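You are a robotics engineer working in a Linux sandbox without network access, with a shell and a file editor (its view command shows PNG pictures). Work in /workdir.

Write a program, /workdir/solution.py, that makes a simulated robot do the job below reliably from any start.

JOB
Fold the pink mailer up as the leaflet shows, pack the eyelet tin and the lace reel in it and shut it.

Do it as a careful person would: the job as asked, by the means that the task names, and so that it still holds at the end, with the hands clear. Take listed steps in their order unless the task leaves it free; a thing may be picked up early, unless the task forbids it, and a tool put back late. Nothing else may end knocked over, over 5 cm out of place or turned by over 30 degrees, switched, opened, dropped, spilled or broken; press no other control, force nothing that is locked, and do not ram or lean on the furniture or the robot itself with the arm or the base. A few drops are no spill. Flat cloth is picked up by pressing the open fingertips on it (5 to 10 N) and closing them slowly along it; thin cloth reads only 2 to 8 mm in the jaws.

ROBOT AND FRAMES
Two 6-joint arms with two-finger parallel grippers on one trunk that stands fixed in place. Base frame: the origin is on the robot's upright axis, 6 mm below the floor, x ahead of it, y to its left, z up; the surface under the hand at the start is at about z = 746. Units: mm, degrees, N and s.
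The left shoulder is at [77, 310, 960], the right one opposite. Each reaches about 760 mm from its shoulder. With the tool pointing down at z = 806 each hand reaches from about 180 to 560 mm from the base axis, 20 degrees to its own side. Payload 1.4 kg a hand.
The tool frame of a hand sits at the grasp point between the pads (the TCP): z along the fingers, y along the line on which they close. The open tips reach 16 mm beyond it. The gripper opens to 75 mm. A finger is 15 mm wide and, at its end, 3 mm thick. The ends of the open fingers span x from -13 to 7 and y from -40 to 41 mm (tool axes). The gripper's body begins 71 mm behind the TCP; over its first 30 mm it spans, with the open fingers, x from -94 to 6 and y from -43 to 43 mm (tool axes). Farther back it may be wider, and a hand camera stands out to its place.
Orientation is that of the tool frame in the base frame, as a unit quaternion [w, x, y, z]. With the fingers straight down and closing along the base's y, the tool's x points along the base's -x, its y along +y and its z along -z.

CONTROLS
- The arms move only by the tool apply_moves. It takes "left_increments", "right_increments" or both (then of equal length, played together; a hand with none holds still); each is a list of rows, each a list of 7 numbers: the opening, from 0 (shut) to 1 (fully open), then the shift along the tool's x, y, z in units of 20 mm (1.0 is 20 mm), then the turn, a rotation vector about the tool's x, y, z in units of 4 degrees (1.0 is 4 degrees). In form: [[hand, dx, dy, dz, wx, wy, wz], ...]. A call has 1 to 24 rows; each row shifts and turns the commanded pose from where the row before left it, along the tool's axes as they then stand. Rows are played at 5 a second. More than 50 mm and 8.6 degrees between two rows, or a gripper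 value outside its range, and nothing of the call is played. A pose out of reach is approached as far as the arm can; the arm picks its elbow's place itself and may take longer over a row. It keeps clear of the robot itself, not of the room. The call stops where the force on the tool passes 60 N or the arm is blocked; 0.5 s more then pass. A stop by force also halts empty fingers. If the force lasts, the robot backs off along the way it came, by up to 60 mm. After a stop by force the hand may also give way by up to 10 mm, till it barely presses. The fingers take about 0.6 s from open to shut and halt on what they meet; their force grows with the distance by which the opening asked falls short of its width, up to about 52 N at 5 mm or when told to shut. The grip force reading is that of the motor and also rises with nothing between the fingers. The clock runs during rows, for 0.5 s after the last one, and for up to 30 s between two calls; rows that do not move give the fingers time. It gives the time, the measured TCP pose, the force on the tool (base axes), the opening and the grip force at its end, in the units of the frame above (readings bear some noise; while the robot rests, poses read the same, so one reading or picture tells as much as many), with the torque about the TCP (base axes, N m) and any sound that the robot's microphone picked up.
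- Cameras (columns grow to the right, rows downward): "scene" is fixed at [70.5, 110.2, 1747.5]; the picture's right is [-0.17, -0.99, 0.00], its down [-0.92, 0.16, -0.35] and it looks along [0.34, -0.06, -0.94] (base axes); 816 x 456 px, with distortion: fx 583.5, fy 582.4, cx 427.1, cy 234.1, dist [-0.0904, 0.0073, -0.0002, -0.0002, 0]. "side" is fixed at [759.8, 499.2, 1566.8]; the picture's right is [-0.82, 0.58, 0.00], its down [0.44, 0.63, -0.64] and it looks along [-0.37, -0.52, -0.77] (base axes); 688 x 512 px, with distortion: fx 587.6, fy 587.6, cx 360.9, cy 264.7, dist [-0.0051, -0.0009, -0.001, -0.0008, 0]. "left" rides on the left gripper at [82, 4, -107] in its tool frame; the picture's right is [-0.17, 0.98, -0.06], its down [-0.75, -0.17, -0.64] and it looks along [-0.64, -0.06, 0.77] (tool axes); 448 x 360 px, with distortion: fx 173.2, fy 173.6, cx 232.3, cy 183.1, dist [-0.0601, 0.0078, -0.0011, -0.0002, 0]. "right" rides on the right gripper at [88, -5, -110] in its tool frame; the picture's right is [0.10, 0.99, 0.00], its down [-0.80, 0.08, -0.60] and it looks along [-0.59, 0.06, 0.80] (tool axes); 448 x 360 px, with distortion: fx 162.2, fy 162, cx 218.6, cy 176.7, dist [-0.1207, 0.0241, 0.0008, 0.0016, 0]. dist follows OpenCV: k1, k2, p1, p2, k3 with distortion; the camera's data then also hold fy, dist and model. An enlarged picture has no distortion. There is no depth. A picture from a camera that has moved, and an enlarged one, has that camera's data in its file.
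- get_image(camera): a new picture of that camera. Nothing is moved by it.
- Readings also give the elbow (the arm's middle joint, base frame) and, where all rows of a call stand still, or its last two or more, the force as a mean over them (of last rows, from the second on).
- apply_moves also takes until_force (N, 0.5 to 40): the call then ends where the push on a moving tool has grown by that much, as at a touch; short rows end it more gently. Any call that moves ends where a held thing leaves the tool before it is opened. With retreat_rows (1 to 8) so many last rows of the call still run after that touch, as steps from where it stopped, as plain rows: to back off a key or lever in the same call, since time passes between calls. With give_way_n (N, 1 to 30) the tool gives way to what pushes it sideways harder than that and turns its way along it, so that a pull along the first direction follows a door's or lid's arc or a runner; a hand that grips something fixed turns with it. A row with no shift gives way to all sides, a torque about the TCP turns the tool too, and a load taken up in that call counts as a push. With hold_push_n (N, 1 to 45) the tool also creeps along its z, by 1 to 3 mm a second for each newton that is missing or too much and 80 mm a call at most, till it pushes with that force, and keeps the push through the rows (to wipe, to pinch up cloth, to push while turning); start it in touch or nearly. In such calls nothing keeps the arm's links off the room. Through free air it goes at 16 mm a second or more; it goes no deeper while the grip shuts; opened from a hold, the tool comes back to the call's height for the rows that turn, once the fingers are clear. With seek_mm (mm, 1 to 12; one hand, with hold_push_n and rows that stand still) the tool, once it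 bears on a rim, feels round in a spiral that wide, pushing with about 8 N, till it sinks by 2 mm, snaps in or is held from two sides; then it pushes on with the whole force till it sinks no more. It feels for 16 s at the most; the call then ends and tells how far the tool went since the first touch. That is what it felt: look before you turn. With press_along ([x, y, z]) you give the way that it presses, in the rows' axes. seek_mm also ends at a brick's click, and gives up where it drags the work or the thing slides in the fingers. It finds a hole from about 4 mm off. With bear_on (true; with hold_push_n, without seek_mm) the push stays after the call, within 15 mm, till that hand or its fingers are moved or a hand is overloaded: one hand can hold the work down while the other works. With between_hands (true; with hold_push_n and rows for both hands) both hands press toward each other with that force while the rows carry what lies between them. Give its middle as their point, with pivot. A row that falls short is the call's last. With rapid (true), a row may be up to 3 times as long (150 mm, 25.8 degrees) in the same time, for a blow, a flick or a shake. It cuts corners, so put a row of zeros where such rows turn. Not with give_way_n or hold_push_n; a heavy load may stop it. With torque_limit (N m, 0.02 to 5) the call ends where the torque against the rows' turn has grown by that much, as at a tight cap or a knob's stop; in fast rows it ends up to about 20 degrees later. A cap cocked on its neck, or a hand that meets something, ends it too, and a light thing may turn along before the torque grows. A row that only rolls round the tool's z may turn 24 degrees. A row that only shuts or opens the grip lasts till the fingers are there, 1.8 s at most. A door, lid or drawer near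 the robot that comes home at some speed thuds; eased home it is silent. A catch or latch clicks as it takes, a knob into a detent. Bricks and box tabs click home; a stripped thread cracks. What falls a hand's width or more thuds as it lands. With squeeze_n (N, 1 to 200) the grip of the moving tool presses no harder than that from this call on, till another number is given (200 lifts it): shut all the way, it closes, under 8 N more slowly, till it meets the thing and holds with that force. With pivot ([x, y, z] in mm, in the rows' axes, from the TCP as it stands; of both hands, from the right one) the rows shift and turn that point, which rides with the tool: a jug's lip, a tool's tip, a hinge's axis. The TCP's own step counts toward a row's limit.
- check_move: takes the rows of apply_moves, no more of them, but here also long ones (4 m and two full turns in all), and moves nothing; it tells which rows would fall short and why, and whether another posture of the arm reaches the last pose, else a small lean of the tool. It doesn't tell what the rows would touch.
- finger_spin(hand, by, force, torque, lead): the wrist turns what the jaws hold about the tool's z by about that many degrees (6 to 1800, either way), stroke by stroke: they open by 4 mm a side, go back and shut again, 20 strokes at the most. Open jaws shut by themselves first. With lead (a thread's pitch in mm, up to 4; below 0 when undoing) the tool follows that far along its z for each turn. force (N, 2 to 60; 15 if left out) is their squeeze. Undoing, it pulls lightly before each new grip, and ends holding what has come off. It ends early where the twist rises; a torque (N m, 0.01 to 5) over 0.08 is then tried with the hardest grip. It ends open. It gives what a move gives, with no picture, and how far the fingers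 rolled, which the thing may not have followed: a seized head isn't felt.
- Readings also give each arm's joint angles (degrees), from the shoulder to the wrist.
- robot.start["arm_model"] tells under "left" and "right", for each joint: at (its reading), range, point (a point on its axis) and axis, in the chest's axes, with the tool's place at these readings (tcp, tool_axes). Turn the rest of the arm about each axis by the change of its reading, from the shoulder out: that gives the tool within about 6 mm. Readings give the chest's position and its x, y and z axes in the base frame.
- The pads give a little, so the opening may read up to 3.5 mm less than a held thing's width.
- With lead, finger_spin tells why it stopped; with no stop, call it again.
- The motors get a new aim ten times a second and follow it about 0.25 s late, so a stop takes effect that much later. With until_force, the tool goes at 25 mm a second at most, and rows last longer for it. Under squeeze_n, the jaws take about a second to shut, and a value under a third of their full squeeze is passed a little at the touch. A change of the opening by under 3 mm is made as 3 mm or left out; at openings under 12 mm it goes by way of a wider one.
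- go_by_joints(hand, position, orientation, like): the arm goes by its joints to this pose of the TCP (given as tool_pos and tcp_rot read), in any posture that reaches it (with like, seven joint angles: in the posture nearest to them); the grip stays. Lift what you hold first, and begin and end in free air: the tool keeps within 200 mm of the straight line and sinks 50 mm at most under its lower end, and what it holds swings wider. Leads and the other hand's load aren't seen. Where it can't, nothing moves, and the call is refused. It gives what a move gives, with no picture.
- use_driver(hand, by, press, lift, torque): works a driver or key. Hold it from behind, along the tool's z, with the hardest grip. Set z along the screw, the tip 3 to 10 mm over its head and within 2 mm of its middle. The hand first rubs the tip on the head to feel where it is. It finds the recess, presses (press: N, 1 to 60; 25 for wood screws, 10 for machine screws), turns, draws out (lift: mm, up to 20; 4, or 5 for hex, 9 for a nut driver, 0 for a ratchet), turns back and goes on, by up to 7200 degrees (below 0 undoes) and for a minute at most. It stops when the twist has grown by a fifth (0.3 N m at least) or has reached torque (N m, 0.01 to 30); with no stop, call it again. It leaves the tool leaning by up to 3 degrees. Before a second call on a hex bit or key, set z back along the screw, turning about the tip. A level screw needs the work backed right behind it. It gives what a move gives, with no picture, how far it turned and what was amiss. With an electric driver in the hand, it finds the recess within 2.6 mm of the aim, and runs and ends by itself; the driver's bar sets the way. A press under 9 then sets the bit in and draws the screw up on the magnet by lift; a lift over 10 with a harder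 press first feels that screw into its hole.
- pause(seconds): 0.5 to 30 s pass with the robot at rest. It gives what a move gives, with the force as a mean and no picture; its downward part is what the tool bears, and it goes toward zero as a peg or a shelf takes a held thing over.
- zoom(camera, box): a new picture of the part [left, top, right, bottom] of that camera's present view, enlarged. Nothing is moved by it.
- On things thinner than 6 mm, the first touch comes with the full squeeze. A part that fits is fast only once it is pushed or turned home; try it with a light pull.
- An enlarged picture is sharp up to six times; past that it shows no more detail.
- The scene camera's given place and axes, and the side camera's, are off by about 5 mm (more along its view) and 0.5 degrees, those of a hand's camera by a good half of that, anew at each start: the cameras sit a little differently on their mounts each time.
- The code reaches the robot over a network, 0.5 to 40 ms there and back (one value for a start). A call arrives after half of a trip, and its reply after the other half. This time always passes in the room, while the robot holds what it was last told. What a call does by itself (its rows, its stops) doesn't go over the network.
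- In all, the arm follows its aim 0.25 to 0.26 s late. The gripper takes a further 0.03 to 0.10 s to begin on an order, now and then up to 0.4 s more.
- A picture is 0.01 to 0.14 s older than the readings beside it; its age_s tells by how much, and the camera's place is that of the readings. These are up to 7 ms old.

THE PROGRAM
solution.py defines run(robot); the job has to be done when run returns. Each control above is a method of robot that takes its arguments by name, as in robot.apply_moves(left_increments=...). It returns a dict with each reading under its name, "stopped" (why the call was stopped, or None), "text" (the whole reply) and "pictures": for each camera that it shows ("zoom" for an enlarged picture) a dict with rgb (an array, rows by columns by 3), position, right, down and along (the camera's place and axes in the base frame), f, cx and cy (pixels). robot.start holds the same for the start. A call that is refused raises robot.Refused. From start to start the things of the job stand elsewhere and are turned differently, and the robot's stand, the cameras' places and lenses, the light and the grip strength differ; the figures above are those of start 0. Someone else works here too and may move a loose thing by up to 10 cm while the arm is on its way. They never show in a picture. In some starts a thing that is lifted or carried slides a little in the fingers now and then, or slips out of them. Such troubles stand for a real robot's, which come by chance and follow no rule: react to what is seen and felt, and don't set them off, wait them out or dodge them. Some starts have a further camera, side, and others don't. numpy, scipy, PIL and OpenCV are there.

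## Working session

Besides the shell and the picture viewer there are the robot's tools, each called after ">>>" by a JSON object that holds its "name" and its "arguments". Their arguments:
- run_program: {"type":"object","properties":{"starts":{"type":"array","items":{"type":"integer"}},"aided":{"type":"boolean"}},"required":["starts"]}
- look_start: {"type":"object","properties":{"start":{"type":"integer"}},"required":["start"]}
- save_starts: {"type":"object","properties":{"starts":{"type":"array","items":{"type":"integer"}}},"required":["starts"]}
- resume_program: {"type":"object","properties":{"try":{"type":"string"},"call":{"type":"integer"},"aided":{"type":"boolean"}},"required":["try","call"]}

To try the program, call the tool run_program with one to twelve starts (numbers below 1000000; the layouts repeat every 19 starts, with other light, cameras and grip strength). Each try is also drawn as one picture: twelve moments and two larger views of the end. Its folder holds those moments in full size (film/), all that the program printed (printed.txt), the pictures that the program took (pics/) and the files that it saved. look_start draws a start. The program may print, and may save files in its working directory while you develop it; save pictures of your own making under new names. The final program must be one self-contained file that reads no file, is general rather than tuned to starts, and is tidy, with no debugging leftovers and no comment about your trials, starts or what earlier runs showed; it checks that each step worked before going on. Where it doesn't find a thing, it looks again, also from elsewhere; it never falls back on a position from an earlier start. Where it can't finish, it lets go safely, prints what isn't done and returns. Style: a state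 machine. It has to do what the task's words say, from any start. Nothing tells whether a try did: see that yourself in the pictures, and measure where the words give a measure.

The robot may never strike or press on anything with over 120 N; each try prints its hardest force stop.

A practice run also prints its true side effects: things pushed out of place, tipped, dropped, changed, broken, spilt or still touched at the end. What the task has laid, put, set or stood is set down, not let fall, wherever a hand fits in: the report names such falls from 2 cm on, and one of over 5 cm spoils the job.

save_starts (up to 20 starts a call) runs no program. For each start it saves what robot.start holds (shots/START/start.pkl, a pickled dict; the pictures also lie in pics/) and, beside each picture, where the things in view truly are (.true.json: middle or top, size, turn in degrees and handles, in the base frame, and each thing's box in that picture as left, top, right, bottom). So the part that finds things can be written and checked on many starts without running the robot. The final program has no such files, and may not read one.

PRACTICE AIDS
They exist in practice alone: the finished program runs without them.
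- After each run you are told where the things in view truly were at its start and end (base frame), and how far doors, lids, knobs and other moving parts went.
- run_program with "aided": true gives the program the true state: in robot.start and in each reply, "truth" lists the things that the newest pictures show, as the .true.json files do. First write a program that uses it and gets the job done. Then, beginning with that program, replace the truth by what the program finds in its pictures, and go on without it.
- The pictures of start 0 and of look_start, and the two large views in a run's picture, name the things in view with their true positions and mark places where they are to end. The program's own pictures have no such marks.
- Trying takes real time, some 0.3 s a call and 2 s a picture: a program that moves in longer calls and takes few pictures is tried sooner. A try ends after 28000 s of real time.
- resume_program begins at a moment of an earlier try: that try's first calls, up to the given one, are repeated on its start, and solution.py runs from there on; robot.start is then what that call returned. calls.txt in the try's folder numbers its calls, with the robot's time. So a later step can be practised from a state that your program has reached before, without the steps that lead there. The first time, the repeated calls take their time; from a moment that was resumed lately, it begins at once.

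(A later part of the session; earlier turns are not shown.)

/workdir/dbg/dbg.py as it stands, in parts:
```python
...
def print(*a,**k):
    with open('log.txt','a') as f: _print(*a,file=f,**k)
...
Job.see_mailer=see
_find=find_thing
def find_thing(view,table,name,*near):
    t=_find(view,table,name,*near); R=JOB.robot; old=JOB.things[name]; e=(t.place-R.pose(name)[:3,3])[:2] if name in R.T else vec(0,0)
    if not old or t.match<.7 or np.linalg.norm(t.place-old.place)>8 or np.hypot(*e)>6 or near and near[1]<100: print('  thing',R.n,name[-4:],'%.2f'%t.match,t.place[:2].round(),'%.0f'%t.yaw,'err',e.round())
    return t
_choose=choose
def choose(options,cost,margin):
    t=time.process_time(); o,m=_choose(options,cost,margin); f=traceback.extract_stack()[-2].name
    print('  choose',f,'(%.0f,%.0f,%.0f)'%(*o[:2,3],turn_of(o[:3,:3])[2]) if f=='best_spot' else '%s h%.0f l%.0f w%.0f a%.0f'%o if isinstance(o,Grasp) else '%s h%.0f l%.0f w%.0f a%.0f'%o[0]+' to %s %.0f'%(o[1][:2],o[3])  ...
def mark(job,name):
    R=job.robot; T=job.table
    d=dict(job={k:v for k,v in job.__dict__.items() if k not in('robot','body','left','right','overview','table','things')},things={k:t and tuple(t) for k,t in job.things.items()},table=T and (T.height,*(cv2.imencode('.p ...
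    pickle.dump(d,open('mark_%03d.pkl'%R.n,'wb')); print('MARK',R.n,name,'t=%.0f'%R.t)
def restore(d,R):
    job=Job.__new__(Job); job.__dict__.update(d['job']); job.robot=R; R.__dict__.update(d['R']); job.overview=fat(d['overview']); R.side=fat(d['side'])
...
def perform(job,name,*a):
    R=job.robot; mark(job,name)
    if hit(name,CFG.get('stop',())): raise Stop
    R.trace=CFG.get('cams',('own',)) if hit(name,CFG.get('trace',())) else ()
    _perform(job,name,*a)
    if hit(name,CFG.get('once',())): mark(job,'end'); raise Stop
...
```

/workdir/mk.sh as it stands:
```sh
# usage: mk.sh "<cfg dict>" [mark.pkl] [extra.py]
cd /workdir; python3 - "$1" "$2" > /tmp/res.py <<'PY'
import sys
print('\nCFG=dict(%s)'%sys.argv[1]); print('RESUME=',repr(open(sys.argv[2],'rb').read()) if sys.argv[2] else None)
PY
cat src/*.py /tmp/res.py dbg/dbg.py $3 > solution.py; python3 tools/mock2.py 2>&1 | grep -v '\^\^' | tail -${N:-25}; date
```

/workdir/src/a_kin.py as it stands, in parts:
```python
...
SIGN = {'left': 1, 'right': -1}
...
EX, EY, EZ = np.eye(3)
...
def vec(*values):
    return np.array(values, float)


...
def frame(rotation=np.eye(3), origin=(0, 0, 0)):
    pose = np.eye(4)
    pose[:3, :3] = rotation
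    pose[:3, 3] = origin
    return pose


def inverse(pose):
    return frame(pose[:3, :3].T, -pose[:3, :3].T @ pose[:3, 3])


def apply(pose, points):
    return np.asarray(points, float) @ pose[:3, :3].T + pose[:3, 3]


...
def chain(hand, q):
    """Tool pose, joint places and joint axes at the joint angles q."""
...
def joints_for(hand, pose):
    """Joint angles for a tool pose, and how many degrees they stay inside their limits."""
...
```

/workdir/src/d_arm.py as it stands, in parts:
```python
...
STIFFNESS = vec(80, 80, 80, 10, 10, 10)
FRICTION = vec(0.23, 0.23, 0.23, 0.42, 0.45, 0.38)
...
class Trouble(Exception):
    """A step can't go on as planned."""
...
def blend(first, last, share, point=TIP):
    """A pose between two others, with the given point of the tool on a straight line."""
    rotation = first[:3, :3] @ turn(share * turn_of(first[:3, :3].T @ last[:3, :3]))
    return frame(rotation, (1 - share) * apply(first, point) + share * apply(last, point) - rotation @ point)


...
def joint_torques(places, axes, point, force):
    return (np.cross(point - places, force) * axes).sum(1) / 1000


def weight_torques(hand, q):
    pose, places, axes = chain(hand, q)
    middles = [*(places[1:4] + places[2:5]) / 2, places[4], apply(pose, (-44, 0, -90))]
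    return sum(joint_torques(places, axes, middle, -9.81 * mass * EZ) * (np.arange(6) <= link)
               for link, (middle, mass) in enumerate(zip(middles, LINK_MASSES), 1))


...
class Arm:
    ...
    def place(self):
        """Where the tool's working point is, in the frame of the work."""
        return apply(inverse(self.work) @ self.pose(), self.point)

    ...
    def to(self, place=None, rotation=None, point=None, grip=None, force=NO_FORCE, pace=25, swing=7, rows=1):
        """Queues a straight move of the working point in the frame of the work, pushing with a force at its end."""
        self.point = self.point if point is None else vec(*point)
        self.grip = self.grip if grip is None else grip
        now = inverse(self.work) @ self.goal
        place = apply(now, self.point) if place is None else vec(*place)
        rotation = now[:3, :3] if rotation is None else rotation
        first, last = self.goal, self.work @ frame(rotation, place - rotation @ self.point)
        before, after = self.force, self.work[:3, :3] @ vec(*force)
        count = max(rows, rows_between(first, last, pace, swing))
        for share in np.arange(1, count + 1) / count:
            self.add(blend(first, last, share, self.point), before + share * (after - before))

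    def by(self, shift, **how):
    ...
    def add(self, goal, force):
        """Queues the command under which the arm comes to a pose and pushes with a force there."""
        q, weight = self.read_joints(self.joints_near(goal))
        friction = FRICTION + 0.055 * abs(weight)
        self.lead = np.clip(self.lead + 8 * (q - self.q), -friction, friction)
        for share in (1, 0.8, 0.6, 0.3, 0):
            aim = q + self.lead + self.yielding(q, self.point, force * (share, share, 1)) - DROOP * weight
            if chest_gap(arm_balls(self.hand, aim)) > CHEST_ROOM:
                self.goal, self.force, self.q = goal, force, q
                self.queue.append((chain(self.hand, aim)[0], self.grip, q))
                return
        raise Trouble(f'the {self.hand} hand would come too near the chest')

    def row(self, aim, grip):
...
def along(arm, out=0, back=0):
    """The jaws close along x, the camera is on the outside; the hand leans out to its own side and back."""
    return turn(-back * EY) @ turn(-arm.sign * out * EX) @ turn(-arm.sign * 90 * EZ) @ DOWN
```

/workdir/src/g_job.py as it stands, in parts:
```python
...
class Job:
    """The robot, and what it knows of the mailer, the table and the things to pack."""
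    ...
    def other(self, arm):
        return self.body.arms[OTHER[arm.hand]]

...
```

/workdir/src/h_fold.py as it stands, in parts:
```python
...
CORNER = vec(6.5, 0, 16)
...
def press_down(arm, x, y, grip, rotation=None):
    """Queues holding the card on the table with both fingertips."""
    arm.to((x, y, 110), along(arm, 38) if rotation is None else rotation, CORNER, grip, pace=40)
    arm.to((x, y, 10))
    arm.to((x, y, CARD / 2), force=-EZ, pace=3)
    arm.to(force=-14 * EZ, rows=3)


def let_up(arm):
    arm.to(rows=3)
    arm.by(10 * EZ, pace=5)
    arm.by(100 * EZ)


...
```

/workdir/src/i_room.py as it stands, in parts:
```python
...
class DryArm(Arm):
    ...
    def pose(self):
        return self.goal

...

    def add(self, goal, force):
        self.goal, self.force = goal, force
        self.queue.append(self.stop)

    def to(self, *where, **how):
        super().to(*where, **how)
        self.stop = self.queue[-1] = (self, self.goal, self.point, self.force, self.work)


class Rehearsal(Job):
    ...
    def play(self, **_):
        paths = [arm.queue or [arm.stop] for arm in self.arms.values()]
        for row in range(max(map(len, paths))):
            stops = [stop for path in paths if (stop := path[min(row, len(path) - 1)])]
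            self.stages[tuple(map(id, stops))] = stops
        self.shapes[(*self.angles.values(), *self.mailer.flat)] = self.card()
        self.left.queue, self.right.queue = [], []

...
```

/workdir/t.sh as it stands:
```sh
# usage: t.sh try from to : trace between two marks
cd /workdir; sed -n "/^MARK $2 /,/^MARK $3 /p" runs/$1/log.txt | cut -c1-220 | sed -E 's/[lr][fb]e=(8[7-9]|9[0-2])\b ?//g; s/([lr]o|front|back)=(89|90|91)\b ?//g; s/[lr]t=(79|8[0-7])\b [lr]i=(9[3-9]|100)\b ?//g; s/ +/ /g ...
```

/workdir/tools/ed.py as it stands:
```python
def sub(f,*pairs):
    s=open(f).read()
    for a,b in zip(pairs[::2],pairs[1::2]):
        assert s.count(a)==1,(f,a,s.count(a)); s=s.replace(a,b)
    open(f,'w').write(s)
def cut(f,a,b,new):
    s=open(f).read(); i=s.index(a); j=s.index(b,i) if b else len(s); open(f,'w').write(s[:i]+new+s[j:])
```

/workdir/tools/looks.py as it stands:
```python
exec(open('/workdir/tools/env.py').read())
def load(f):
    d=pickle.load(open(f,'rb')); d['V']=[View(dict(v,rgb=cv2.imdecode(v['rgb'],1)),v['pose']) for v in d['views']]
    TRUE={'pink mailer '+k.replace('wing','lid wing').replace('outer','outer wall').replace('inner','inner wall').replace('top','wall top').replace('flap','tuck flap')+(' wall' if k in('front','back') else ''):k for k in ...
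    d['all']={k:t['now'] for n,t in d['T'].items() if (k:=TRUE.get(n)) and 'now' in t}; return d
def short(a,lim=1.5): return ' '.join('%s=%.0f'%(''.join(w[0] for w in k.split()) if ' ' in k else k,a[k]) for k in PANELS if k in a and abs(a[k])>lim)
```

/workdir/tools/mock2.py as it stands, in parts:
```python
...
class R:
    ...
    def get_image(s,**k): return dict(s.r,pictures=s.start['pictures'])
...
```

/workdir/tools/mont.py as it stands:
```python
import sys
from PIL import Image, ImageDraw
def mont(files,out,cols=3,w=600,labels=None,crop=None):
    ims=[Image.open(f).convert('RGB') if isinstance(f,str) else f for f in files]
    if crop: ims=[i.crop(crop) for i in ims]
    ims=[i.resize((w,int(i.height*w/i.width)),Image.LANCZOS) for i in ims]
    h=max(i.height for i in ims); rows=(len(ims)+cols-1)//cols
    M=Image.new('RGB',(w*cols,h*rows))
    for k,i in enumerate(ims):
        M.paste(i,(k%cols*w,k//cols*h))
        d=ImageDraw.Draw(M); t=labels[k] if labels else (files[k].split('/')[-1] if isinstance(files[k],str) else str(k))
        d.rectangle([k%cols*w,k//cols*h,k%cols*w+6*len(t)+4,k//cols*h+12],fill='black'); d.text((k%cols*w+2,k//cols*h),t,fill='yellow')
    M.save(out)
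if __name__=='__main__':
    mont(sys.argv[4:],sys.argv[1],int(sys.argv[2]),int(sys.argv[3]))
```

```bash
cd /workdir && cat tools/env.py; cat src/e_cal.py; sed -n 1,128p src/a_kin.py | grep -v '^$' | tail -95; cat > /tmp/k.py <<'E'
exec(open('tools/env.py').read())
def K(hand,p,rot):
    class A: sign=SIGN[hand]
    R=rot(A); q,_=joints_for(hand,frame(R,vec(*p)-R@CORNER)); pose,pl,ax=chain(hand,q)
    J=np.array([joint_torques(pl,ax,apply(pose,CORNER),e) for e in np.eye(3)]); C=J@np.diag(1/STIFFNESS)@J.T*1000
    print(hand,p,'\nK N/mm\n',np.linalg.inv(C).round(2),'\nJ',J.round(2), 'fric N m',(np.radians(FRICTION+.055*abs(weight_torques(hand,q)))*STIFFNESS).round(2))
np.set_printoptions(precision=2)
K('right',(308,-129,750),lambda a:along(a,28))
K('right',(300,-290,730),lambda a:along(a,28))
E
python3 /tmp/k.py
```

```text
import glob,pickle,json,sys,time
for _f in sorted(glob.glob('/workdir/src/*.py')): exec(compile(open(_f).read(),_f,'exec'))
sys.path.insert(0,'/workdir/tools')
from mont import mont
from PIL import Image
np.set_printoptions(precision=1,suppress=True,linewidth=200)
def shot(k):
    s=pickle.load(open(f'/workdir/shots/{k}/start.pkl','rb')); th={}
    for f in glob.glob(f'/workdir/shots/{k}/pics/*.true.json'): th.update({t['name']:t for t in json.load(open(f))['things']})
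    return s,th
def show(ims,cols=4,w=400,labels=None): mont([Image.fromarray(np.clip(i,0,255).astype('u1')) for i in ims],'/workdir/v/m.png',cols,w,labels)
import hand as H, itertools
class _A:
    def __init__(s,h): s.hand=h; s.sign=SIGN[h]
LA,RA=_A('left'),_A('right')
def P(p,R,pt=(0,0,16)): return frame(R,vec(*p)-R@vec(*pt))
def pair(l,r,at=(392,0,0)):
    M=frame(turn(at[2]*EZ),(at[0],at[1],742)); (ql,ml),(qr,mr)=joints_for('left',M@l),joints_for('right',M@r); bl,br=arm_balls('left',ql),arm_balls('right',qr)
    return dict(arms=round(arm_gap(bl,br)),room=(round(ml),round(mr)),chest=round(min(chest_gap(bl),chest_gap(br))))


# ---------------------------------------------------------------- calibration on the flat blank

# Rows: joint offsets, sag, play under weight, play when driven, the arm's stand, the camera's mount.
ERROR_MEANS = np.array([[0] * 6, [0, 0.045, 0.03, 0.3, 0.2, 0], [0] * 6, [-0.15, -0.03, 0, -0.03, -0.04, -0.04],
                        [0] * 6, [0] * 6])
ERROR_SPREADS = np.array([[3] * 6, [0.05, 0.05, 0.05, 0.3, 0.3, 0.3], [0.1, 0.1, 0.1, 0.2, 0.2, 0.2], [0.1] * 6,
                          [0.7, 0.7, 1, 12, 12, 12], [0.3, 0.3, 0.3, 3, 3, 3]])

# Hand postures and fingertip places (x, y to the hand's side, z) from which a hand's camera sights the blank.
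SIGHTINGS = [
    (across, 0, 50, (30, 200, 120)), (across, 30, 25, (70, 130, 90)), (across, 45, 0, (50, 70, 100)),
    (across, 20, -15, (0, 40, 70)), (across, 0, 0, (50, 120, 60)), (across, 5, 10, (-10, 170, 70)),
    (along, 45, 0, (0, 110, 70)), (along, 35, 25, (80, 40, 90)), (along, 30, -10, (-20, 10, 60)),
    (along, 0, 0, (-50, 30, 70)), (along, 10, 35, (40, 70, 100)),
]


def sight_from_afar(view):
    """Finds the flat blank in a view whose direction is off by several degrees."""
    turns = [view.pose @ frame(turn((x, y, z))) for x in range(-12, 13, 3) for y in range(-12, 13, 3) for z in (-4, 0, 4)]
    view.pose = max(turns, key=lambda pose: rim_contrast(view, pose))
    return sight_flat_blank(view, (14, 8, 5, 3, 2))


def fit_arm(arm, blank, mount, sightings):
    """Fits the arm's errors to camera poses that were sighted on the blank. Also gives the misses in millimetres."""
    def model(x):
        x = ERROR_MEANS + x.reshape(6, 6) * ERROR_SPREADS
        return x[:4], blank @ nudge(x[4]) @ inverse(blank), mount @ nudge(x[5])

    def misses(x):
        errors, stand, camera = model(x)
        steps = [inverse(stand @ chain(arm.hand, q + (errors * causes).sum(0))[0]) @ blank @ seen @ inverse(camera)
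                 for q, causes, seen in sightings]
        return np.array([np.r_[step[:3, 3], 3 * turn_of(step[:3, :3])] for step in steps])

    fit = least_squares(lambda x: np.r_[misses(x).ravel(), x / 2], np.zeros(36), loss='soft_l1', max_nfev=25)
    return model(fit.x), np.linalg.norm(misses(fit.x)[:, :3], axis=1)


def park(body, *arms):
    for arm in arms:
        arm.work = np.eye(4)
        arm.to((230, 430 * arm.sign, 930), DOWN, TIP, pace=40, swing=8)
    body.play()


def sighting_poses(arm, blank):
    """The sighting poses that this arm can take, each brought toward the middle of its reach as far as needed."""
    for posture, first, second, (x, y, z) in SIGHTINGS:
        rotation, place = posture(arm, first, second), apply(blank, (x, y * arm.sign, z))
        for share in np.arange(0, 1, 0.1):
            tip = place + share * (vec(370, 130 * arm.sign, place[2]) - place)
            q, room = arm.joints_at(frame(rotation, tip - rotation @ TIP))
            if room > 6 and chest_gap(arm_balls(arm.hand, q)) > 45:
                yield tip, rotation
                break


def calibrate_arm(body, arm, blank):
    shots = []
    for tip, rotation in list(sighting_poses(arm, blank)):
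        arm.to(tip, rotation, TIP, grip=0, pace=40, swing=8)
        arm.to()
        body.play()
        picture = body.robot.get_image(camera=arm.hand)['pictures'][arm.hand]
        mount = inverse(arm.read) @ camera_pose(picture)
        shots.append((*arm.joints(), View(picture, inverse(blank) @ arm.pose() @ arm.mount)))
    park(body, arm)
    sightings = [(q, causes, view.pose) for q, causes, view in shots if sight_from_afar(view)]
    if len(sightings) >= 6:
        model, misses = fit_arm(arm, blank, mount, sightings)
        if np.median(misses) < 1.5:
            return model
    raise Trouble(f'the {arm.hand} camera does not find the blank where it lay')
import contextlib
import itertools
import re
from collections import Counter, namedtuple
import cv2
import numpy as np
from scipy.ndimage import gaussian_filter1d
from scipy.optimize import least_squares
from scipy.spatial.distance import cdist
from scipy.spatial.transform import Rotation
HANDS = ('left', 'right')
SIGN = {'left': 1, 'right': -1}
OTHER = {'left': 'right', 'right': 'left'}
EX, EY, EZ = np.eye(3)
DOWN = np.diag([-1.0, 1.0, -1.0])
# ---------------------------------------------------------------- geometry
def vec(*values):
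    return np.array(values, float)
def unit(v):
    v = np.asarray(v, float)
    return v / (np.linalg.norm(v, axis=-1, keepdims=True) + 1e-12)
def turn(degrees):
    """Rotation matrix of a rotation vector given in degrees."""
    return cv2.Rodrigues(np.radians(np.asarray(degrees, float)))[0]
def turn_of(matrix):
    return np.degrees(Rotation.from_matrix(matrix).as_rotvec())
def frame(rotation=np.eye(3), origin=(0, 0, 0)):
    pose = np.eye(4)
    pose[:3, :3] = rotation
    pose[:3, 3] = origin
    return pose
def inverse(pose):
    return frame(pose[:3, :3].T, -pose[:3, :3].T @ pose[:3, 3])
def apply(pose, points):
    return np.asarray(points, float) @ pose[:3, :3].T + pose[:3, 3]
def about(point, degrees):
    """The motion that turns by a rotation vector about a point."""
    rotation = turn(degrees)
    return frame(rotation, point - rotation @ point)
# ---------------------------------------------------------------- arm kinematics
WRIST = vec(-44, 0, -166.3)
JOINT_LOW = vec(-148, -88, 2, -88, 2, -118)
JOINT_HIGH = vec(173, 118, 175, 88, 178, 118)
JOINT_HOME = vec(0, 0, 90, 0, 90, 0)
def chain(hand, q):
    """Tool pose, joint places and joint axes at the joint angles q."""
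    s = SIGN[hand]
    links = [vec(60, 300 * s, 960), vec(20, 0, 0), vec(0, 0, 264), vec(245, 0, 60), vec(74, 0, 0), vec(0, 0, 0)]
    local_axes = [-s * EZ, EY, EY, EY, s * EZ, -s * EX]
    place, rotation, places, axes = np.zeros(3), np.eye(3), [], []
    for link, axis, angle in zip(links, local_axes, q - JOINT_HOME):
        place = place + rotation @ link
        places.append(place)
        axes.append(rotation @ axis)
        rotation = rotation @ turn(axis * angle)
    rotation = rotation @ np.column_stack([-EZ, EY, EX])
    return frame(rotation, place - rotation @ WRIST), np.array(places), np.array(axes)
def joints_for(hand, pose):
    """Joint angles for a tool pose, and how many degrees they stay inside their limits."""
    s = SIGN[hand]
    wrist = apply(pose, WRIST) - vec(60, 300 * s, 960)
    heading = np.degrees(np.arctan2(wrist[1], wrist[0]))
    tool = turn(-heading * EZ) @ pose[:3, :3]
    pitch = np.arctan2(-tool[2, 2], tool[0, 2])
    swing = np.degrees(np.arcsin(np.clip(tool[1, 2], -1, 1)))
    rest = turn(-swing * EZ) @ turn(-np.degrees(pitch) * EY) @ tool
    roll = np.degrees(np.arctan2(rest[2, 1], rest[1, 1]))
    out = np.hypot(wrist[0], wrist[1]) - 20 - 74 * np.cos(pitch)
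    up = wrist[2] + 74 * np.sin(pitch)
    upper, fore, span = 264.0, np.hypot(245, 60), np.hypot(out, up)
    bend = np.arccos(np.clip((span ** 2 - upper ** 2 - fore ** 2) / (2 * upper * fore), -1, 1))
    shoulder = np.degrees(np.arctan2(out, up) - np.arctan2(fore * np.sin(bend), upper + fore * np.cos(bend)))
    elbow = np.degrees(bend + np.arctan2(60, 245))
    q = vec(-s * heading, shoulder, elbow, np.degrees(pitch) - shoulder - elbow + 90, 90 + s * swing, -s * roll)
    return q, min(np.min(q - JOINT_LOW), np.min(JOINT_HIGH - q), (upper + fore - 8 - span) / 2)
CHEST_FRONT, CHEST_TOP = 150, 835
HAND_BALLS = np.array([(0, 0, 10, 7), (-10, 0, -10, 17), (-22, 0, -35, 28), (-44, 0, -112, 30), (-44, 0, -140, 30),
                       (85, 0, -115, 21), (50, 0, -125, 12), (15, 0, -125, 12)]
                      + [(x, y, -72, 26) for x in (-14, -72) for y in (-21, 21)], float)
def arm_balls(hand, q):
    """Middles and radii of balls that cover the hand, the wrist motors and the forearm."""
    pose, places, axes = chain(hand, q)
    out = SIGN[hand] * axes[4]
    arm = [places[4], places[4] + 40 * out, places[4] + 75 * out, places[3],
           *(places[3] + k * (places[2] - places[3]) for k in (0.2, 0.4, 0.6))]
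    return np.vstack([apply(pose, HAND_BALLS[:, :3]), arm]), np.r_[HAND_BALLS[:, 3], 36, 38, 38, 42, 32, 32, 32]
def chest_gap(balls):
    middles, radii = balls
    beyond = middles[:, [0, 2]] - (CHEST_FRONT, CHEST_TOP)
    plate = np.linalg.norm(np.maximum(beyond, 0), axis=1) + np.minimum(beyond.max(1), 0)
    post = np.hypot(middles[:, 0] - 60, abs(middles[:, 1]) - 300) - 50 + np.maximum(middles[:, 2] - 1000, 0)
    return (np.minimum(plate, post) - radii).min()
def arm_gap(one, other):
    return (np.linalg.norm(one[0][:, None] - other[0], axis=2) - one[1][:, None] - other[1]).min()
right (308, -129, 750) 
K N/mm
 [[ 0.16  0.01 -0.21]
 [ 0.01  0.3  -0.34]
 [-0.21 -0.34  1.24]] 
J [[-0.17 -0.19 -0.41 -0.23  0.09 -0.05]
 [ 0.25 -0.1  -0.21 -0.12 -0.16 -0.  ]
 [ 0.   -0.28 -0.19 -0.04 -0.04 -0.  ]] fric N m [0.32 0.79 0.58 0.08 0.08 0.07]
right (300, -290, 730) 
K N/mm
 [[ 0.12  0.05 -0.18]
 [ 0.05  0.28 -0.24]
 [-0.18 -0.24  1.45]] 
J [[-0.01 -0.23 -0.47 -0.26 -0.03 -0.05]
 [ 0.24  0.03  0.06  0.03 -0.18  0.  ]
 [ 0.   -0.22 -0.12  0.01 -0.04  0.  ]] fric N m [0.32 0.74 0.51 0.07 0.08 0.07]
```

```bash
cd /workdir && sh t.sh 070_start4 196 297 | grep -v thing | cut -c1-200; cat tools/ev.py; cat src/c_tfit.py; cat src/b_card.py
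```

```text
MARK 196 lift the front wall t=290
 see 207 (380,-30,0) base=1 front=8 TRUE lw=0
MARK 208 lift the front wall t=324
lift the front wall: the right fingers missed the card
TROUBLE 28.7 0 [('raise_front_wall', 'pinch(body, arm, None, 22)'), ('pinch', "raise Trouble(f'the {arm.hand} fingers missed the card')")]
 see 219 (382,-31,1) base=42 front=45 rt=-12 POSE [13 -1 33.] 0 tilt 42
 choose best_spot (420,-30,0) m=10 2s
MARK 220 shift the mailer t=352
 choose shift_mailer (('left wing', 160, 90), ('right wing', 160, -90)) m=-27 0s
slide_un l 160,90,2 off -4,-1,-4 F 0,0,-14 w22 | == 224 [13 -1 33.] 0 42 back=42 lbe=102
slide_un r 160,-90,2 off -3,-5,-5 F 0,0,-14 w22 | == 228 [13 -1 33.] 0 42 back=42 lbe=102 
slide_un l 160,90,2 off -37,2,-2 F 2.5,-0,-12 w21 | r 160,-90,2 off -37,-4,-3 F 2.5,-0,-12 w21 | == 231 [-24 -2 33.] 1 42 back=41 lbe=102 
 see 237 (382,-31,0) POSE [14 -1 33.] -0 tilt 42
 choose best_spot (420,-30,0) m=10 2s
MARK 238 shift the mailer t=379
 choose shift_mailer (('left wing', 160, 90), ('right wing', 160, -90)) m=-27 0s
slide_un l 160,90,2 off -3,1,-4 F 0,0,-14 w21 | == 242 [14 -1 33.] -0 42 back=41 lbe=102
slide_un r 160,-90,2 off -4,-5,-5 F 0,0,-14 w22 | == 246 [14 -1 33.] -0 42 back=41 lbe=102 
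slide_un l 160,90,2 off -37,2,-3 F 2.5,-0,-12 w21 | r 160,-90,2 off -38,-4,-3 F 2.5,-0,-12 w21 | == 249 [-24 -2 33.] 0 42 back=41 lbe=102 
 see 255 (382,-32,1) POSE [13 0 33.] -1 tilt 42
 choose best_spot (420,-30,0) m=10 2s
MARK 256 shift the mailer t=406
 choose shift_mailer (('left wing', 160, 90), ('right wing', 160, -90)) m=-27 0s
slide_un l 160,90,2 off -4,1,-4 F 0,0,-14 w22 | == 260 [13 0 33.] -1 42 back=41 lbe=102
slide_un r 160,-90,2 off -5,-4,-5 F 0,0,-14 w22 | == 264 [13 0 33.] -1 42 back=41 lbe=102 
slide_un l 160,90,2 off -36,3,-3 F 2.5,0,-12 w21 | r 160,-90,2 off -39,-5,-3 F 2.5,0,-12 w21 | == 267 [-24 -2 33.] 0 42 back=41 lbe=102 
 see 273 (382,-31,0) POSE [14 -1 33.] -0 tilt 42
 choose best_spot (420,-30,0) m=10 2s
MARK 274 stand the front wall up t=432
 see 286 (372,-33,1) front=219 back=74 lfe=20 rfe=20 ro=-6 TRUE lo=0 rfe=-1 POSE [10 1 0.] -1 tilt 0
MARK 287 fold the right front ear t=470
fold the right front ear: the left fingers missed the card
TROUBLE 0 0 [('fold_front_ear', 'hold_front_wall(job, holder)'), ('hold_front_wall', 'pinch(job.body, arm, None)'), ('pinch', "raise Trouble(f'the {arm.hand} fingers missed the card')")]
 see 296 (345,-77,-5) front=253 lfe=-6 lw=-8 rfe=-4 rw=6 POSE [3 2 0.] -1 tilt 0
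 choose best_spot (390,-30,0) m=10 0s
MARK 297 shift the mailer t=490
exec(open('/workdir/tools/looks.py').read())
import multiprocessing as mp, os
cv2.setNumThreads(1)
def evid(d): 
    m=d['mailer'][:3,3]; return [Evidence(d['V'][0],m,True)]+[Evidence(v,m,False) for v in d['V'][1:]]
def spoil(d,f):
    if os.environ.get('SPOIL'):
        r=np.random.default_rng(int(f[-7:-4])); a=r.uniform(0,360); d['mailer']=frame(origin=(100*cos(a),100*sin(a),0))@d['mailer']@frame(turn(r.uniform(-30,30)*EZ))
def one(f):
    d=load(f); t=time.time(); spoil(d,f); E=evid(d); pose,ang=fit_mailer(E,d['mailer'],d['angles'],d['moved']); e=inverse(d['pose'])@pose; p=inverse(d['pose'])@d['mailer']
    for h in HANDS:
        for a in (ang,d['true']):
            if h+' top' in d['true'] and h+' inner' in d['true']: a[h+' inner']+=a[h+' top']; a[h+' top']=0
    if np.hypot(*e[:2,3])<2 and abs(e[1,0])<.02 and all(abs(ang[k]-a)<5 for k,a in d['true'].items()): return
    return '%s prior %s err %s %.1f | %s | %.1fs'%(f[5:-4].replace('start','').replace('look_',''),p[:2,3].round(),e[:2,3],turn_of(e[:3,:3])[2],' '.join('%s%s %.0f/%.0f'%('*'*(k in d['moved']),''.join(w[0] for w in k.split()) if ' ' in k else k,ang[k],a) for k,a in d['true'].items() if abs(ang[k]-a)>3.5),time.time()-t)
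def draw(d,pose,ang):
    ims=[]
    for E in evid(d):
        im=E.view.rgb.clip(0,255).astype('u1').copy(); im=cv2.resize(im,None,fx=2,fy=2); P=placed_panels(pose,ang); pts=[]
        for T,(*_,o) in zip(P,PANELS.values()): px=E.view.pixels(apply(T,o))*2+.5; pts.append(px); cv2.polylines(im,[np.round(px*16).astype('i4')],True,(0,255,0),1,cv2.LINE_AA,4)
        c=np.vstack(pts); lo=np.maximum(c.min(0)-40,0).astype(int); hi=(c.max(0)+40).astype(int); ev=np.dstack([E.card*127+128,E.card*127+128 if E.edges is None else E.edges*200+55,E.card*127+128]); ev=cv2.resize(ev,None,fx=2,fy=2)
        ims+=[im[lo[1]:hi[1],lo[0]:hi[0]],ev[lo[1]:hi[1],lo[0]:hi[0]]]
    return ims[::2]+ims[1::2]
if __name__=='__main__':
    if sys.argv[1]=='show':
        d=load(sys.argv[2]); pose,ang=fit_mailer(evid(d),d['mailer'],d['angles'],d['moved']); print(short(ang)); print(short(d['true'])); show(draw(d,pose,ang),3,450)
    else:
        for l in mp.Pool(2).imap(one,sys.argv[1:]):
            if l: print(l)


# ---------------------------------------------------------------- seeing how the mailer is folded

CUT_POINTS, CUT_NORMALS, CUT_PANELS = blank_rim(1.2)
SLAB_CORNERS = np.vstack(SLABS)
SLAB_PANELS = np.repeat(range(len(SLABS)), [len(slab) for slab in SLABS])
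SLAB_ENDS = np.cumsum([len(slab) for slab in SLABS])[:-1]


def placed_panels(pose, angles):
    poses = panel_poses(angles)
    return pose @ np.array([poses[name] for name in PANELS])


def on_panels(poses, points):
    return np.einsum('nij,nj->ni', poses[:, :3, :3], points) + poses[:, :3, 3]


def hidden(points, eye, poses):
    """Which points have a panel between them and the eye."""
    eyes = np.einsum('pi,pij->pj', eye - poses[:, :3, 3], poses[:, :3, :3])[:, None]
    rays = (points - eye) @ poses[:, :3, :3]
    share = -eyes[..., 2] / (rays[..., 2] + 1e-9)
    panels = sample(BLANK_PANELS, np.round(BLANK_PLAN.cells(eyes + share[..., None] * rays)))
    return ((panels == np.arange(1, len(poses) + 1)[:, None]) & (share > 0) & (share < 0.996)).any(0)


class Evidence:
    """What a view tells of the mailer: where it shows pink card and, from above, the card's fluted cut edges."""

    def __init__(self, view, middle, from_above):
        self.view, self.edges = view, None
        red, green, _ = cv2.split(view.rgb)
        chroma = view.pink / (red + green + 30)
        around = Plan(middle[:2] - 260, middle[:2] + 260, 8).pixels(view, middle[2])
        around = around[view.holds(around)]
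        self.card = np.clip((chroma - np.percentile(sample(chroma, around), 35) - 0.06) / 0.04, -1, 1)
        self.card = np.maximum(self.card, -np.clip(4 * green / np.median(sample(green, around)) - 1.2, 0.1, 1))
        self.worth = (1 if from_above else 0.4) * (np.linalg.norm(view.pose[:3, 3] - middle) / view.focal[0]) ** 2
        if from_above:
            self.edges = np.clip(np.sqrt(abs(cv2.cornerMinEigenVal(np.log(green + 25), 5))) / 0.1 - 0.25, -1, 1)

    def outline(self, poses):
        mask = np.zeros(self.card.shape, 'u1')
        pixels = np.clip(self.view.pixels(on_panels(poses[SLAB_PANELS], SLAB_CORNERS)), -2e3, 2e3)
        for corners in np.split(np.round(16 * pixels).astype('i4'), SLAB_ENDS):
            cv2.fillConvexPoly(mask, cv2.convexHull(corners), 1, shift=4)
        return mask

    def score(self, poses):
        """How well the view bears these poses of the panels out, in square millimetres of card."""
        mask = self.outline(poses)
        score = self.worth * cv2.mean(self.card, mask)[0] * cv2.countNonZero(mask)
        if self.edges is not None:
            eye, points = self.view.pose[:3, 3], on_panels(poses[CUT_PANELS], CUT_POINTS)
            facing = ((on_panels(poses[CUT_PANELS], CUT_POINTS + CUT_NORMALS) - points) * unit(eye - points)).sum(1)
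            points, facing = points[facing > 0], facing[facing > 0]
            pixels = self.view.pixels(points)
            seen = self.view.holds(pixels) & ~hidden(points, eye, poses)
            pixels, facing = pixels[seen], facing[seen]
            crowd = np.maximum(1 - cdist(pixels, pixels) / 6, 0).sum(1)
            score += 50 * sample(self.edges, pixels) @ (facing / crowd) if seen.any() else 0
        return score


def climb(score, start, spread, rounds):
    """Seeks the highest score near a start: tries points round it, and draws their spread after the best ones."""
    chance, best = np.random.default_rng(0), (score(start), start)
    mean, shape = start, np.diag(spread ** 2)
    for _ in range(rounds):
        steps = chance.multivariate_normal(0 * start, shape, 10)
        tried = sorted(((score(x), x) for x in mean + np.vstack([steps, -steps])), key=lambda pair: -pair[0])
        steps = np.array([x for _, x in tried[:5]]) - mean
        mean, shape = mean + steps.mean(0), 0.72 * shape + 0.04 * steps.T @ steps
        best = max(best, tried[0], key=lambda pair: pair[0])
    return best[1]


def fit_mailer(evidence, pose, angles, moved):
    """The mailer's pose and crease angles that match the views best. The moved creases may be at any angle."""
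    names = list(PANELS)
    before = vec(0, 0, 0, *(angles[name] for name in names))
    middle = on_panels(placed_panels(pose, angles)[SLAB_PANELS], SLAB_CORNERS).mean(0)
    cost = vec(0, 0, 0, *(0.3 if name in moved else 6 for name in names))

    def shape(x):
        return frame(origin=(*x[:2], 0)) @ about(middle, x[2] * EZ) @ pose, dict(zip(names, x[3:]))

    def score(x):
        poses = placed_panels(*shape(x))
        return sum(view.score(poses) for view in evidence) - cost @ np.minimum(abs(x - before), 40)

    def scan(x, axes, *ranges):
        steps = [np.eye(len(x))[axes].T @ step for step in itertools.product(*ranges)]
        return max([x] + [x + step for step in steps], key=score)

    def refine(x, axes, spread, rounds):
        basis = np.eye(len(x))[axes]
        spreads = spread * np.r_[1, 1, 0.7, [1.5] * (len(axes) - 3)]
        return x + climb(lambda step: score(x + step @ basis), 0 * spreads, spreads, rounds) @ basis

    x, free = before, [3 + names.index(name) for name in moved]
    for step in (64, 32, 32, 16, 16, 8, 4):
        x = scan(x, [0, 1, 2], (-step, 0, step), (-step, 0, step), (-step / 2, 0, step / 2))
    for spread in (4, 2):
        for axis in free:
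            x = scan(x, [axis], np.arange(-12, 150, 4) - x[axis])
        for pair in itertools.combinations(free, 2) if spread > 2 else ():
            x = scan(x, list(pair), *(np.arange(0, 121, 12) - x[axis] for axis in pair))
        x = refine(x, sorted({0, 1, 2, 3 + names.index('back'), *free}), spread, 12)
        for axis in range(4, len(x)):
            x = scan(x, [axis], spread * vec(-7, -5, -3, -2, -1, 1, 2, 3, 5, 7))
    return shape(refine(x, [0, 1, 2] + free, 0.7, 6))


# ---------------------------------------------------------------- the mailer

# The mailer's frame: the origin in the middle of its base, x toward the lid, y to the left.
CARD = 3.0


def both_sides(half):
    return half + [(x, -y) for x, y in reversed(half)]


def mailer_panels():
    """For each panel its parent, a point of its crease, the way it runs from there, and its flat outline."""
    notch = [(-110.5 + 11 * np.sin(a), 11 * np.cos(a)) for a in np.radians([0, 35, 70])]
    panels = {
        'base': (None, (49, 0), (-1, 0), both_sides([(-49, 78.2), (49, 78.2)])),
        'front': ('base', (-49, 0), (-1, 0), both_sides([(-49, 75), (-110.5, 75)] + notch)),
        'back': ('base', (49, 0), (1, 0), both_sides([(49, 75), (110, 75)])),
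        'lid': ('back', (110, 0), (1, 0), both_sides([(110, 67), (205.5, 67)])),
        'flap': ('lid', (205.5, 0), (1, 0),
                 both_sides([(205.5, 62.5), (240, 62.5), (247.8, 61), (254.5, 56.5), (259, 49.8), (260.5, 42)])),
    }
    for side, s in SIGN.items():
        ear = [(52.5, 75), (52.5, 116), (56, 120), (92.5, 120), (107.5, 94.5), (108, 75)]
        wing = [(112, 67), (113.5, 76), (121, 92), (134, 106), (153, 119.5), (181.5, 119.5), (198.5, 67)]
        for name, parent, crease, outline in [
            ('front ear', 'front', 75, [(-x, y) for x, y in ear]),
            ('back ear', 'back', 75, ear),
            ('wing', 'lid', 67, wing),
            ('outer', 'base', 78.2, [(-50.5, 78.2), (-50.5, 139.2), (50.5, 139.2), (50.5, 78.2)]),
            ('top', side + ' outer', 139.2, [(-46.5, 139.2), (-46.2, 146.2), (46.2, 146.2), (46.5, 139.2)]),
            ('inner', side + ' top', 146.2, [(-46.2, 146.2), (-43.5, 205.5), (43.5, 205.5), (46.2, 146.2)]),
        ]:
            panels[f'{side} {name}'] = (parent, (0, s * crease), (0, s), [(x, s * y) for x, y in outline])
    return {name: (parent, vec(*point, 0), vec(*way, 0), np.array([vec(x, y, 0) for x, y in outline]))
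            for name, (parent, point, way, outline) in panels.items()}


PANELS = mailer_panels()


def panel_poses(angles):
    """The motion of each panel from the flat blank at these crease angles."""
    poses = {None: np.eye(4)}
    for name, (parent, point, way, _) in PANELS.items():
        angle = angles.get(name, 0)
        poses[name] = poses[parent] @ about(point, angle * vec(way[1], -way[0], 0)) if angle else poses[parent]
    return poses


def rim_of(outline, step=3):
    """Points along an outline and their outward normals."""
    points, normals = [], []
    following = np.roll(outline, -1, 0)
    sense = np.sign(np.cross(outline, following)[:, 2].sum())
    for a, b in zip(outline, following):
        for distance in np.arange(2, np.linalg.norm(b - a) - 1.9, step):
            points.append(a + distance * unit(b - a))
            normals.append(sense * np.cross(unit(b - a), EZ))
    return np.array(points), np.array(normals)


SLABS = [np.vstack([outline + CARD / 2 * EZ, outline - CARD / 2 * EZ]) for *_, outline in PANELS.values()]
```

```bash
cd /workdir && python3 tools/ev.py show runs/070_start4/look_219.pkl; cp v/m.png v/m1.png;  python3 tools/ev.py show runs/070_start4/look_286.pkl; python3 -c "
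from PIL import Image
a=Image.open('v/m1.png');b=Image.open('v/m.png');h=a.size[1];c=Image.new('RGB',(a.size[0],h+b.size[1]//2));c.paste(a,(0,0));c.paste(b,(0,h));c.save('v/m.png');print(c.size)"
```

```text
base=42 front=45 back=43 flap=-2 lfe=2 lbe=106 lw=-4 lo=-4 lt=4 rfe=4 rbe=92 rw=-2 rt=-12 ri=2

base=42 front=219 back=74 lid=4 lfe=20 lbe=106 lo=-8 lt=-4 rfe=20 rbe=92 rw=-2 ro=-6 rt=-12 ri=2

(1350, 1404)
```

View /workdir/v/m.png

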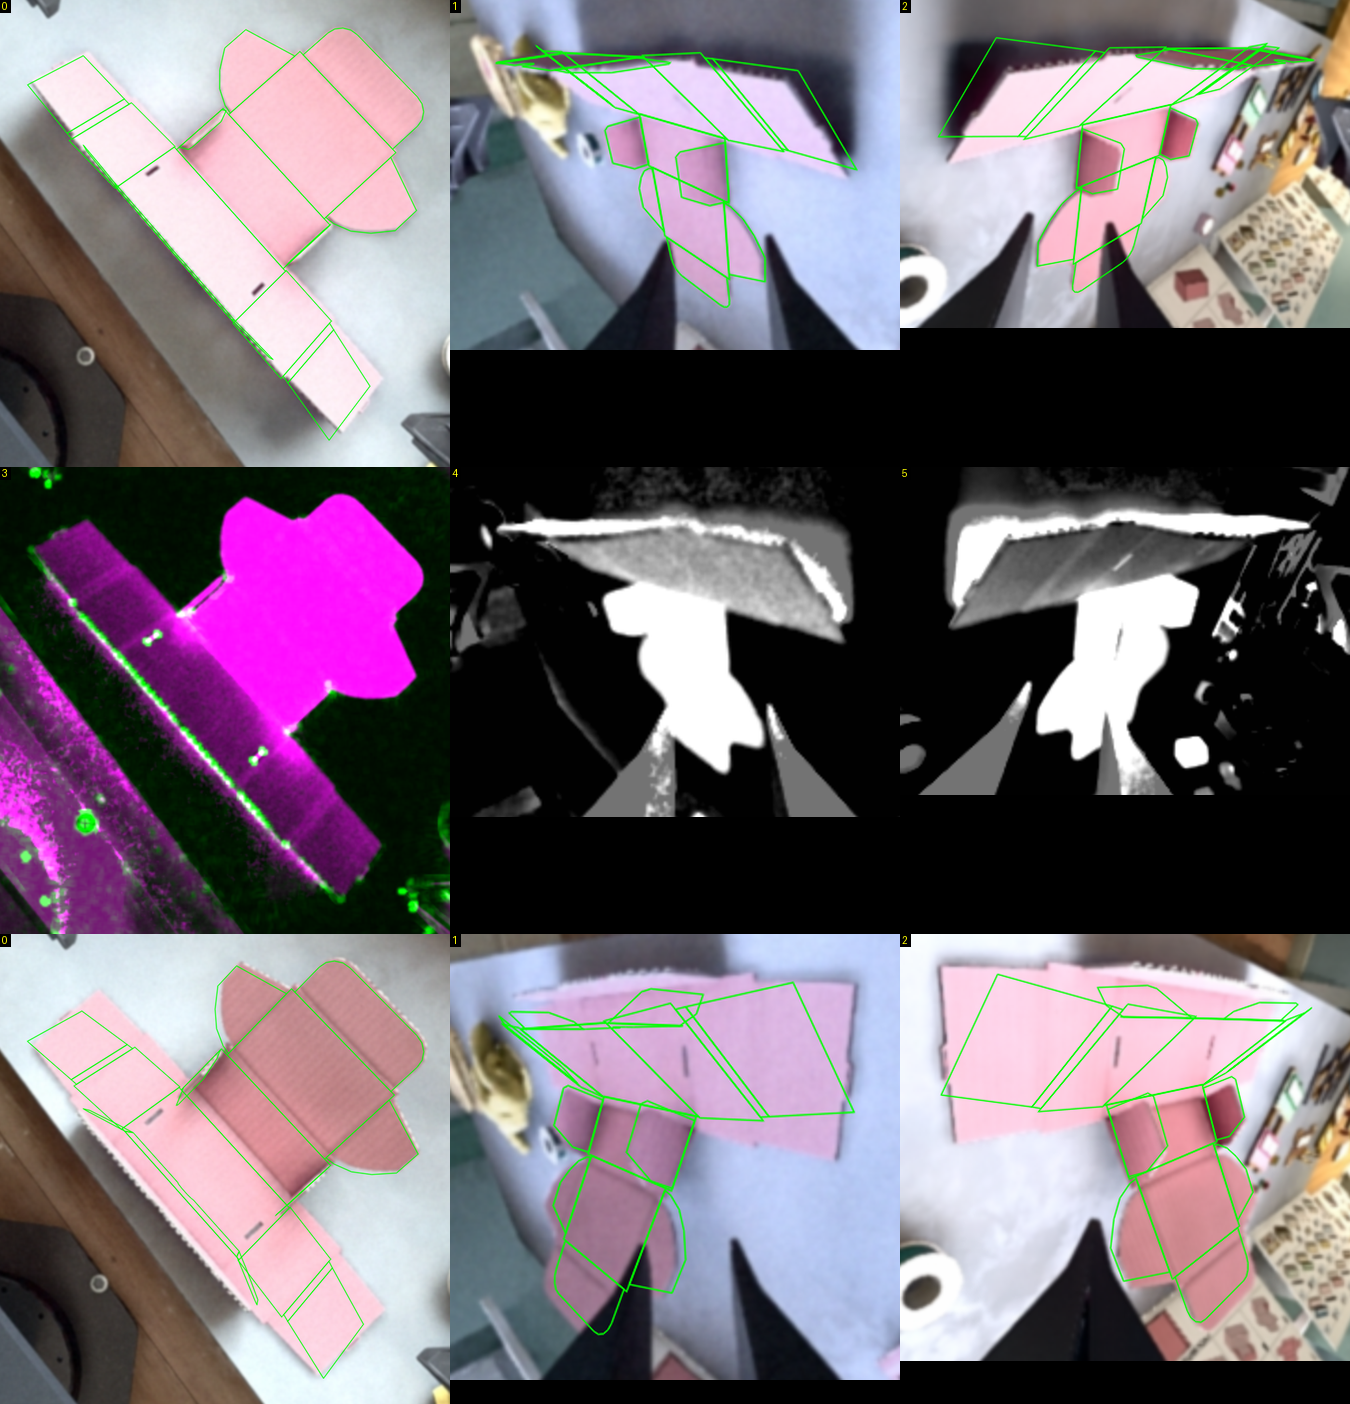

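```bash
cd /workdir && cat tools/ed.py && python3 - <<'E'
exec(open('tools/ed.py').read())
sub('src/d_arm.py','''            self.add(blend(first, last, share, self.point), before + share * (after - before))
''','''            self.add(blend(first, last, share, self.point), before + share * (after - before), pace >= 40 and share < 1)
''','''    def add(self, goal, force):
        """Queues the command under which the arm comes to a pose and pushes with a force there."""''','''    def add(self, goal, force, on_the_way):
        """Queues the command under which the arm comes to a pose and pushes there. A mere way may bend round the chest."""''','''        raise Trouble(f'the {self.hand} hand would come too near the chest')
''','''        if not on_the_way:
            raise Trouble(f'the {self.hand} hand would come too near the chest')
        self.add(frame(origin=(4, 0, 4)) @ goal, force, True)
''')
sub('src/i_room.py','def add(self, goal, force):','def add(self, goal, force, _):')
cut('dbg/dbg.py','_find=find_thing','_choose=choose','''_find=find_thing
def tell(R,name,t): print('  thing',R.n,name[-4:],*(['%.2f'%t.match,t.place[:2].round(),'%.0f'%t.yaw,*(['err',e.round()] if name in R.T and np.hypot(*(e:=(t.place-R.pose(name)[:3,3])[:2]))>3 else [])] if t else ['LOST']))
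def find_thing(view,table,name,*near):
    t=_find(view,table,name,*near)
    if near and near[1]<100: tell(JOB.robot,name,t)
    return t
_look=Job.look
def look(job,*a):
    _look(job,*a); R=job.robot; old=R.__dict__.get('things',{})
    for name,t in job.things.items():
        if name not in old or bool(t)!=bool(old[name]) or t and np.linalg.norm(t.place-old[name].place)>5: tell(R,name,t)
    R.things=dict(job.things)
Job.look=look
''')
E
grep -n "_choose=choose" dbg/dbg.py
cat > x/slide.py <<'E'

def work(job):
    R=job.robot; perform(job,'find',survey,())
    if job.mailer is None: return
    arm=job.right if job.mailer[1,3]<40 else job.left; s=arm.sign; b=job.body
    def where():
        R.get_image(camera=arm.hand); return R.pose()
    def ramp(N,way,tag):
        arm.to(arm.place()*(1,1,0)+(0,0,1.5),force=-N*EZ,rows=3); b.play(); p0=arm.place(); m0=where(); w0=apply(job.mailer,p0); out=[]; f=0.2*N
        for k in range(9):
            p=arm.place(); arm.to(p*(1,1,0)+(0,0,1.5)+4*way,force=f*way-N*EZ,rows=3); b.play()
            d=arm.place()-p0; dm=(apply(where()@inverse(m0),w0)-w0)@job.mailer[:3,:3]
            out.append('%.1f:%.0f/%.0f'%(f,d@way,dm@way))
            if d@way>22: break
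            if (arm.place()-p)@way<4: f+=0.1*N
        print('X',tag,N,way[:2],'z%.1f'%p0[2],*out)
    press_down(arm,20,s*40,22,along(arm,28)); b.play()
    for N in (6,12):
        for way in (EX,-EX,-s*EY,s*EY): ramp(N,way,'')
    let_up(arm); job.look()
    press_down(job.other(arm),0,-s*115,22,along(job.other(arm),28)); b.play(); job.other(arm).to(force=-25*EZ,rows=3)
    press_down(arm,0,s*115,22,along(arm,28)); b.play()
    ramp(7,s*EY,'finger'); ramp(7,-s*EY,'finger')
    let_up(arm); let_up(job.other(arm)); job.look()
E
cat tools/mock2.py | head -60; N=5 sh mk.sh "" "" x/slide.py
```

```text
def sub(f,*pairs):
    s=open(f).read()
    for a,b in zip(pairs[::2],pairs[1::2]):
        assert s.count(a)==1,(f,a,s.count(a)); s=s.replace(a,b)
    open(f,'w').write(s)
def cut(f,a,b,new):
    s=open(f).read(); i=s.index(a); j=s.index(b,i) if b else len(s); open(f,'w').write(s[:i]+new+s[j:])
86:_choose=choose
"""dry run of solution.py: kinematic checks and clearances. args: layout number or mark.pkl"""
import sys,pickle,os,traceback,json,glob; sys.path[:0]=['/workdir','/workdir/tools']; ARG=(sys.argv[1:] or ['3'])[0]; PK=os.path.abspath(ARG) if 'pkl' in ARG else None; K=0 if PK else int(ARG); os.chdir('/tmp'); os.environ['OMP_NUM_THREADS']='1'
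import solution as S, numpy as np, hand as H
from scipy.spatial.transform import Rotation
if PK: S.RESUME=open(PK,'rb').read()
QUIET=os.environ.get('Q')
S.print=lambda *a,**k: print(*a) if a[0] in('TROUBLE','  choose') or ': ' in a[0] else None
class R:
    Refused=FloatingPointError
    def __init__(s):
        s.start=pickle.load(open(f'/workdir/shots/{K}/start.pkl','rb')); s.r={k:v for k,v in s.start.items() if k!='pictures'}; s.r['text']=''; s.T={h:S.reading(s.r,h) for h in S.HANDS}; s.t=0
    def apply_moves(s,**k):
        s.r=dict(s.r); s.t+=.5+.2*max(len(k.get(h+'_increments',[])) for h in S.HANDS)
        for h,a in S.JOB.body.arms.items():
            T=S.chain(h,a.q)[0]; q=Rotation.from_matrix(T[:3,:3]).as_quat(); s.r[h+'_tcp_rot']=[q[3],*q[:3]]; s.r[h+'_tool_pos']=T[:3,3]; s.r[h+'_gripper_width']=a.grip or (46 if 'pack' in S.CUR else 0)
        return s.r
    def pause(s,seconds): s.t+=seconds; return s.r
    def get_image(s,**k): return dict(s.r,pictures=s.start['pictures'])
    def zoom(s,camera,box): return dict(s.r,pictures={'zoom':s.start['pictures'][camera]})
_p=S._play; SEEN=set()
def play(b,**o):
    job=S.JOB; worst={}; paths=[[q for *_,q in a.queue] or [a.q] for a in b.arms.values()]
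    for i in range(max(map(len,paths))): worst['arms']=min(worst.get('arms',99),S.arm_gap(*(a.balls(2*q-a.read_joints(q)[0]) for a,p in zip(b.arms.values(),paths) for q in [p[min(i,len(p)-1)]])))
    for h,a in b.arms.items():
        for e in a.queue:
            aim,g,q=e; qt=q+(a.errors*S.error_causes(h,q)).sum(0); P=S.inverse(job.mailer)@a.stand@S.chain(h,qt)[0]; qa,room=S.joints_for(h,aim); fast=id(aim) in FAST
            m=H.gaps(P,round(g/3)*3,job.angles,tip=17 if fast else -10) if fast or not QUIET else {'low':99}; m['low']-=15; m['chest']=S.chest_gap(S.arm_balls(h,qa))-22; m['room']=room+3
            mid,rad=a.balls(qt); m['clutter']=(job.table.gaps(mid)-rad).min()+12
            for k,v in m.items(): k=h[0]+' '+k+'!'*(fast and k in S.PANELS); worst[k]=min(worst.get(k,99),v)
    w={k:round(v) for k,v in worst.items() if v<3 and (S.CUR,k) not in SEEN}; SEEN.update((S.CUR,k) for k in w)
    if w: print('  warn',' '.join('%s:%d'%(f.name,f.lineno) for f in traceback.extract_stack() if f.name not in('play','<module>','run','<lambda>','work','perform')),w)
    _p(b,**o)
FAST={}; _to=S.Arm.to
def to(a,*x,**k):
    n=len(a.queue); _to(a,*x,**k)
    if k.get('pace')==40 and type(a) is S.Arm: FAST.update({id(e[0]):e for e in a.queue[n:]})
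S.Arm.to=to
S._play=play; S.Body.check_apart=lambda s:None; S.Arm.holds=lambda *a:True; S.peek=lambda *a:None; S.mark=lambda j,n:(None if QUIET and n in S.STATES else print(n),setattr(S,'CUR',n))
S.Job.see_mailer=lambda j,m:(j.mailer,j.angles,[None]); S.find_thing=lambda v,t,n,*a:S.JOB.things[n]
def survey(job):
    th={t['name']:t for f in glob.glob(f'/workdir/shots/{K}/pics/*.true.json') for t in json.load(open(f))['things']}; m=th['pink mailer']; v=job.overview=job.scene()
    M,_=S.find_flat_blank(v,S.vec(400,0),m['centre'][2]); job.table=S.Table(v,M); job.set_mailer(M)
    for n in job.things: t=job.things[n]=S.Thing(1,S.vec(*(th[n]['centre']+M[:3,3]-m['centre'])[:2],job.table.height),th[n]['yaw'],1); job.table.free(t.place)
    S.park(job.body,job.left,job.right)
S.STATES['find the blank']=S.STATES['find the blank']._replace(act=survey)
r=R(); S.run(r); print('mock time',round(r.t))
  File "/workdir/tools/mock2.py", line 26, in play
    aim,g,q=e; qt=q+(a.errors*S.error_causes(h,q)).sum(0); P=S.inverse(job.mailer)@a.stand@S.chain(h,qt)[0]; qa,room=S.joints_for(h,aim); fast=id(aim) in FAST
  File "/workdir/solution.py", line 48, in inverse
    return frame(pose[:3, :3].T, -pose[:3, :3].T @ pose[:3, 3])
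TypeError: 'NoneType' object is not subscriptable
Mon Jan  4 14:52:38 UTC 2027
```

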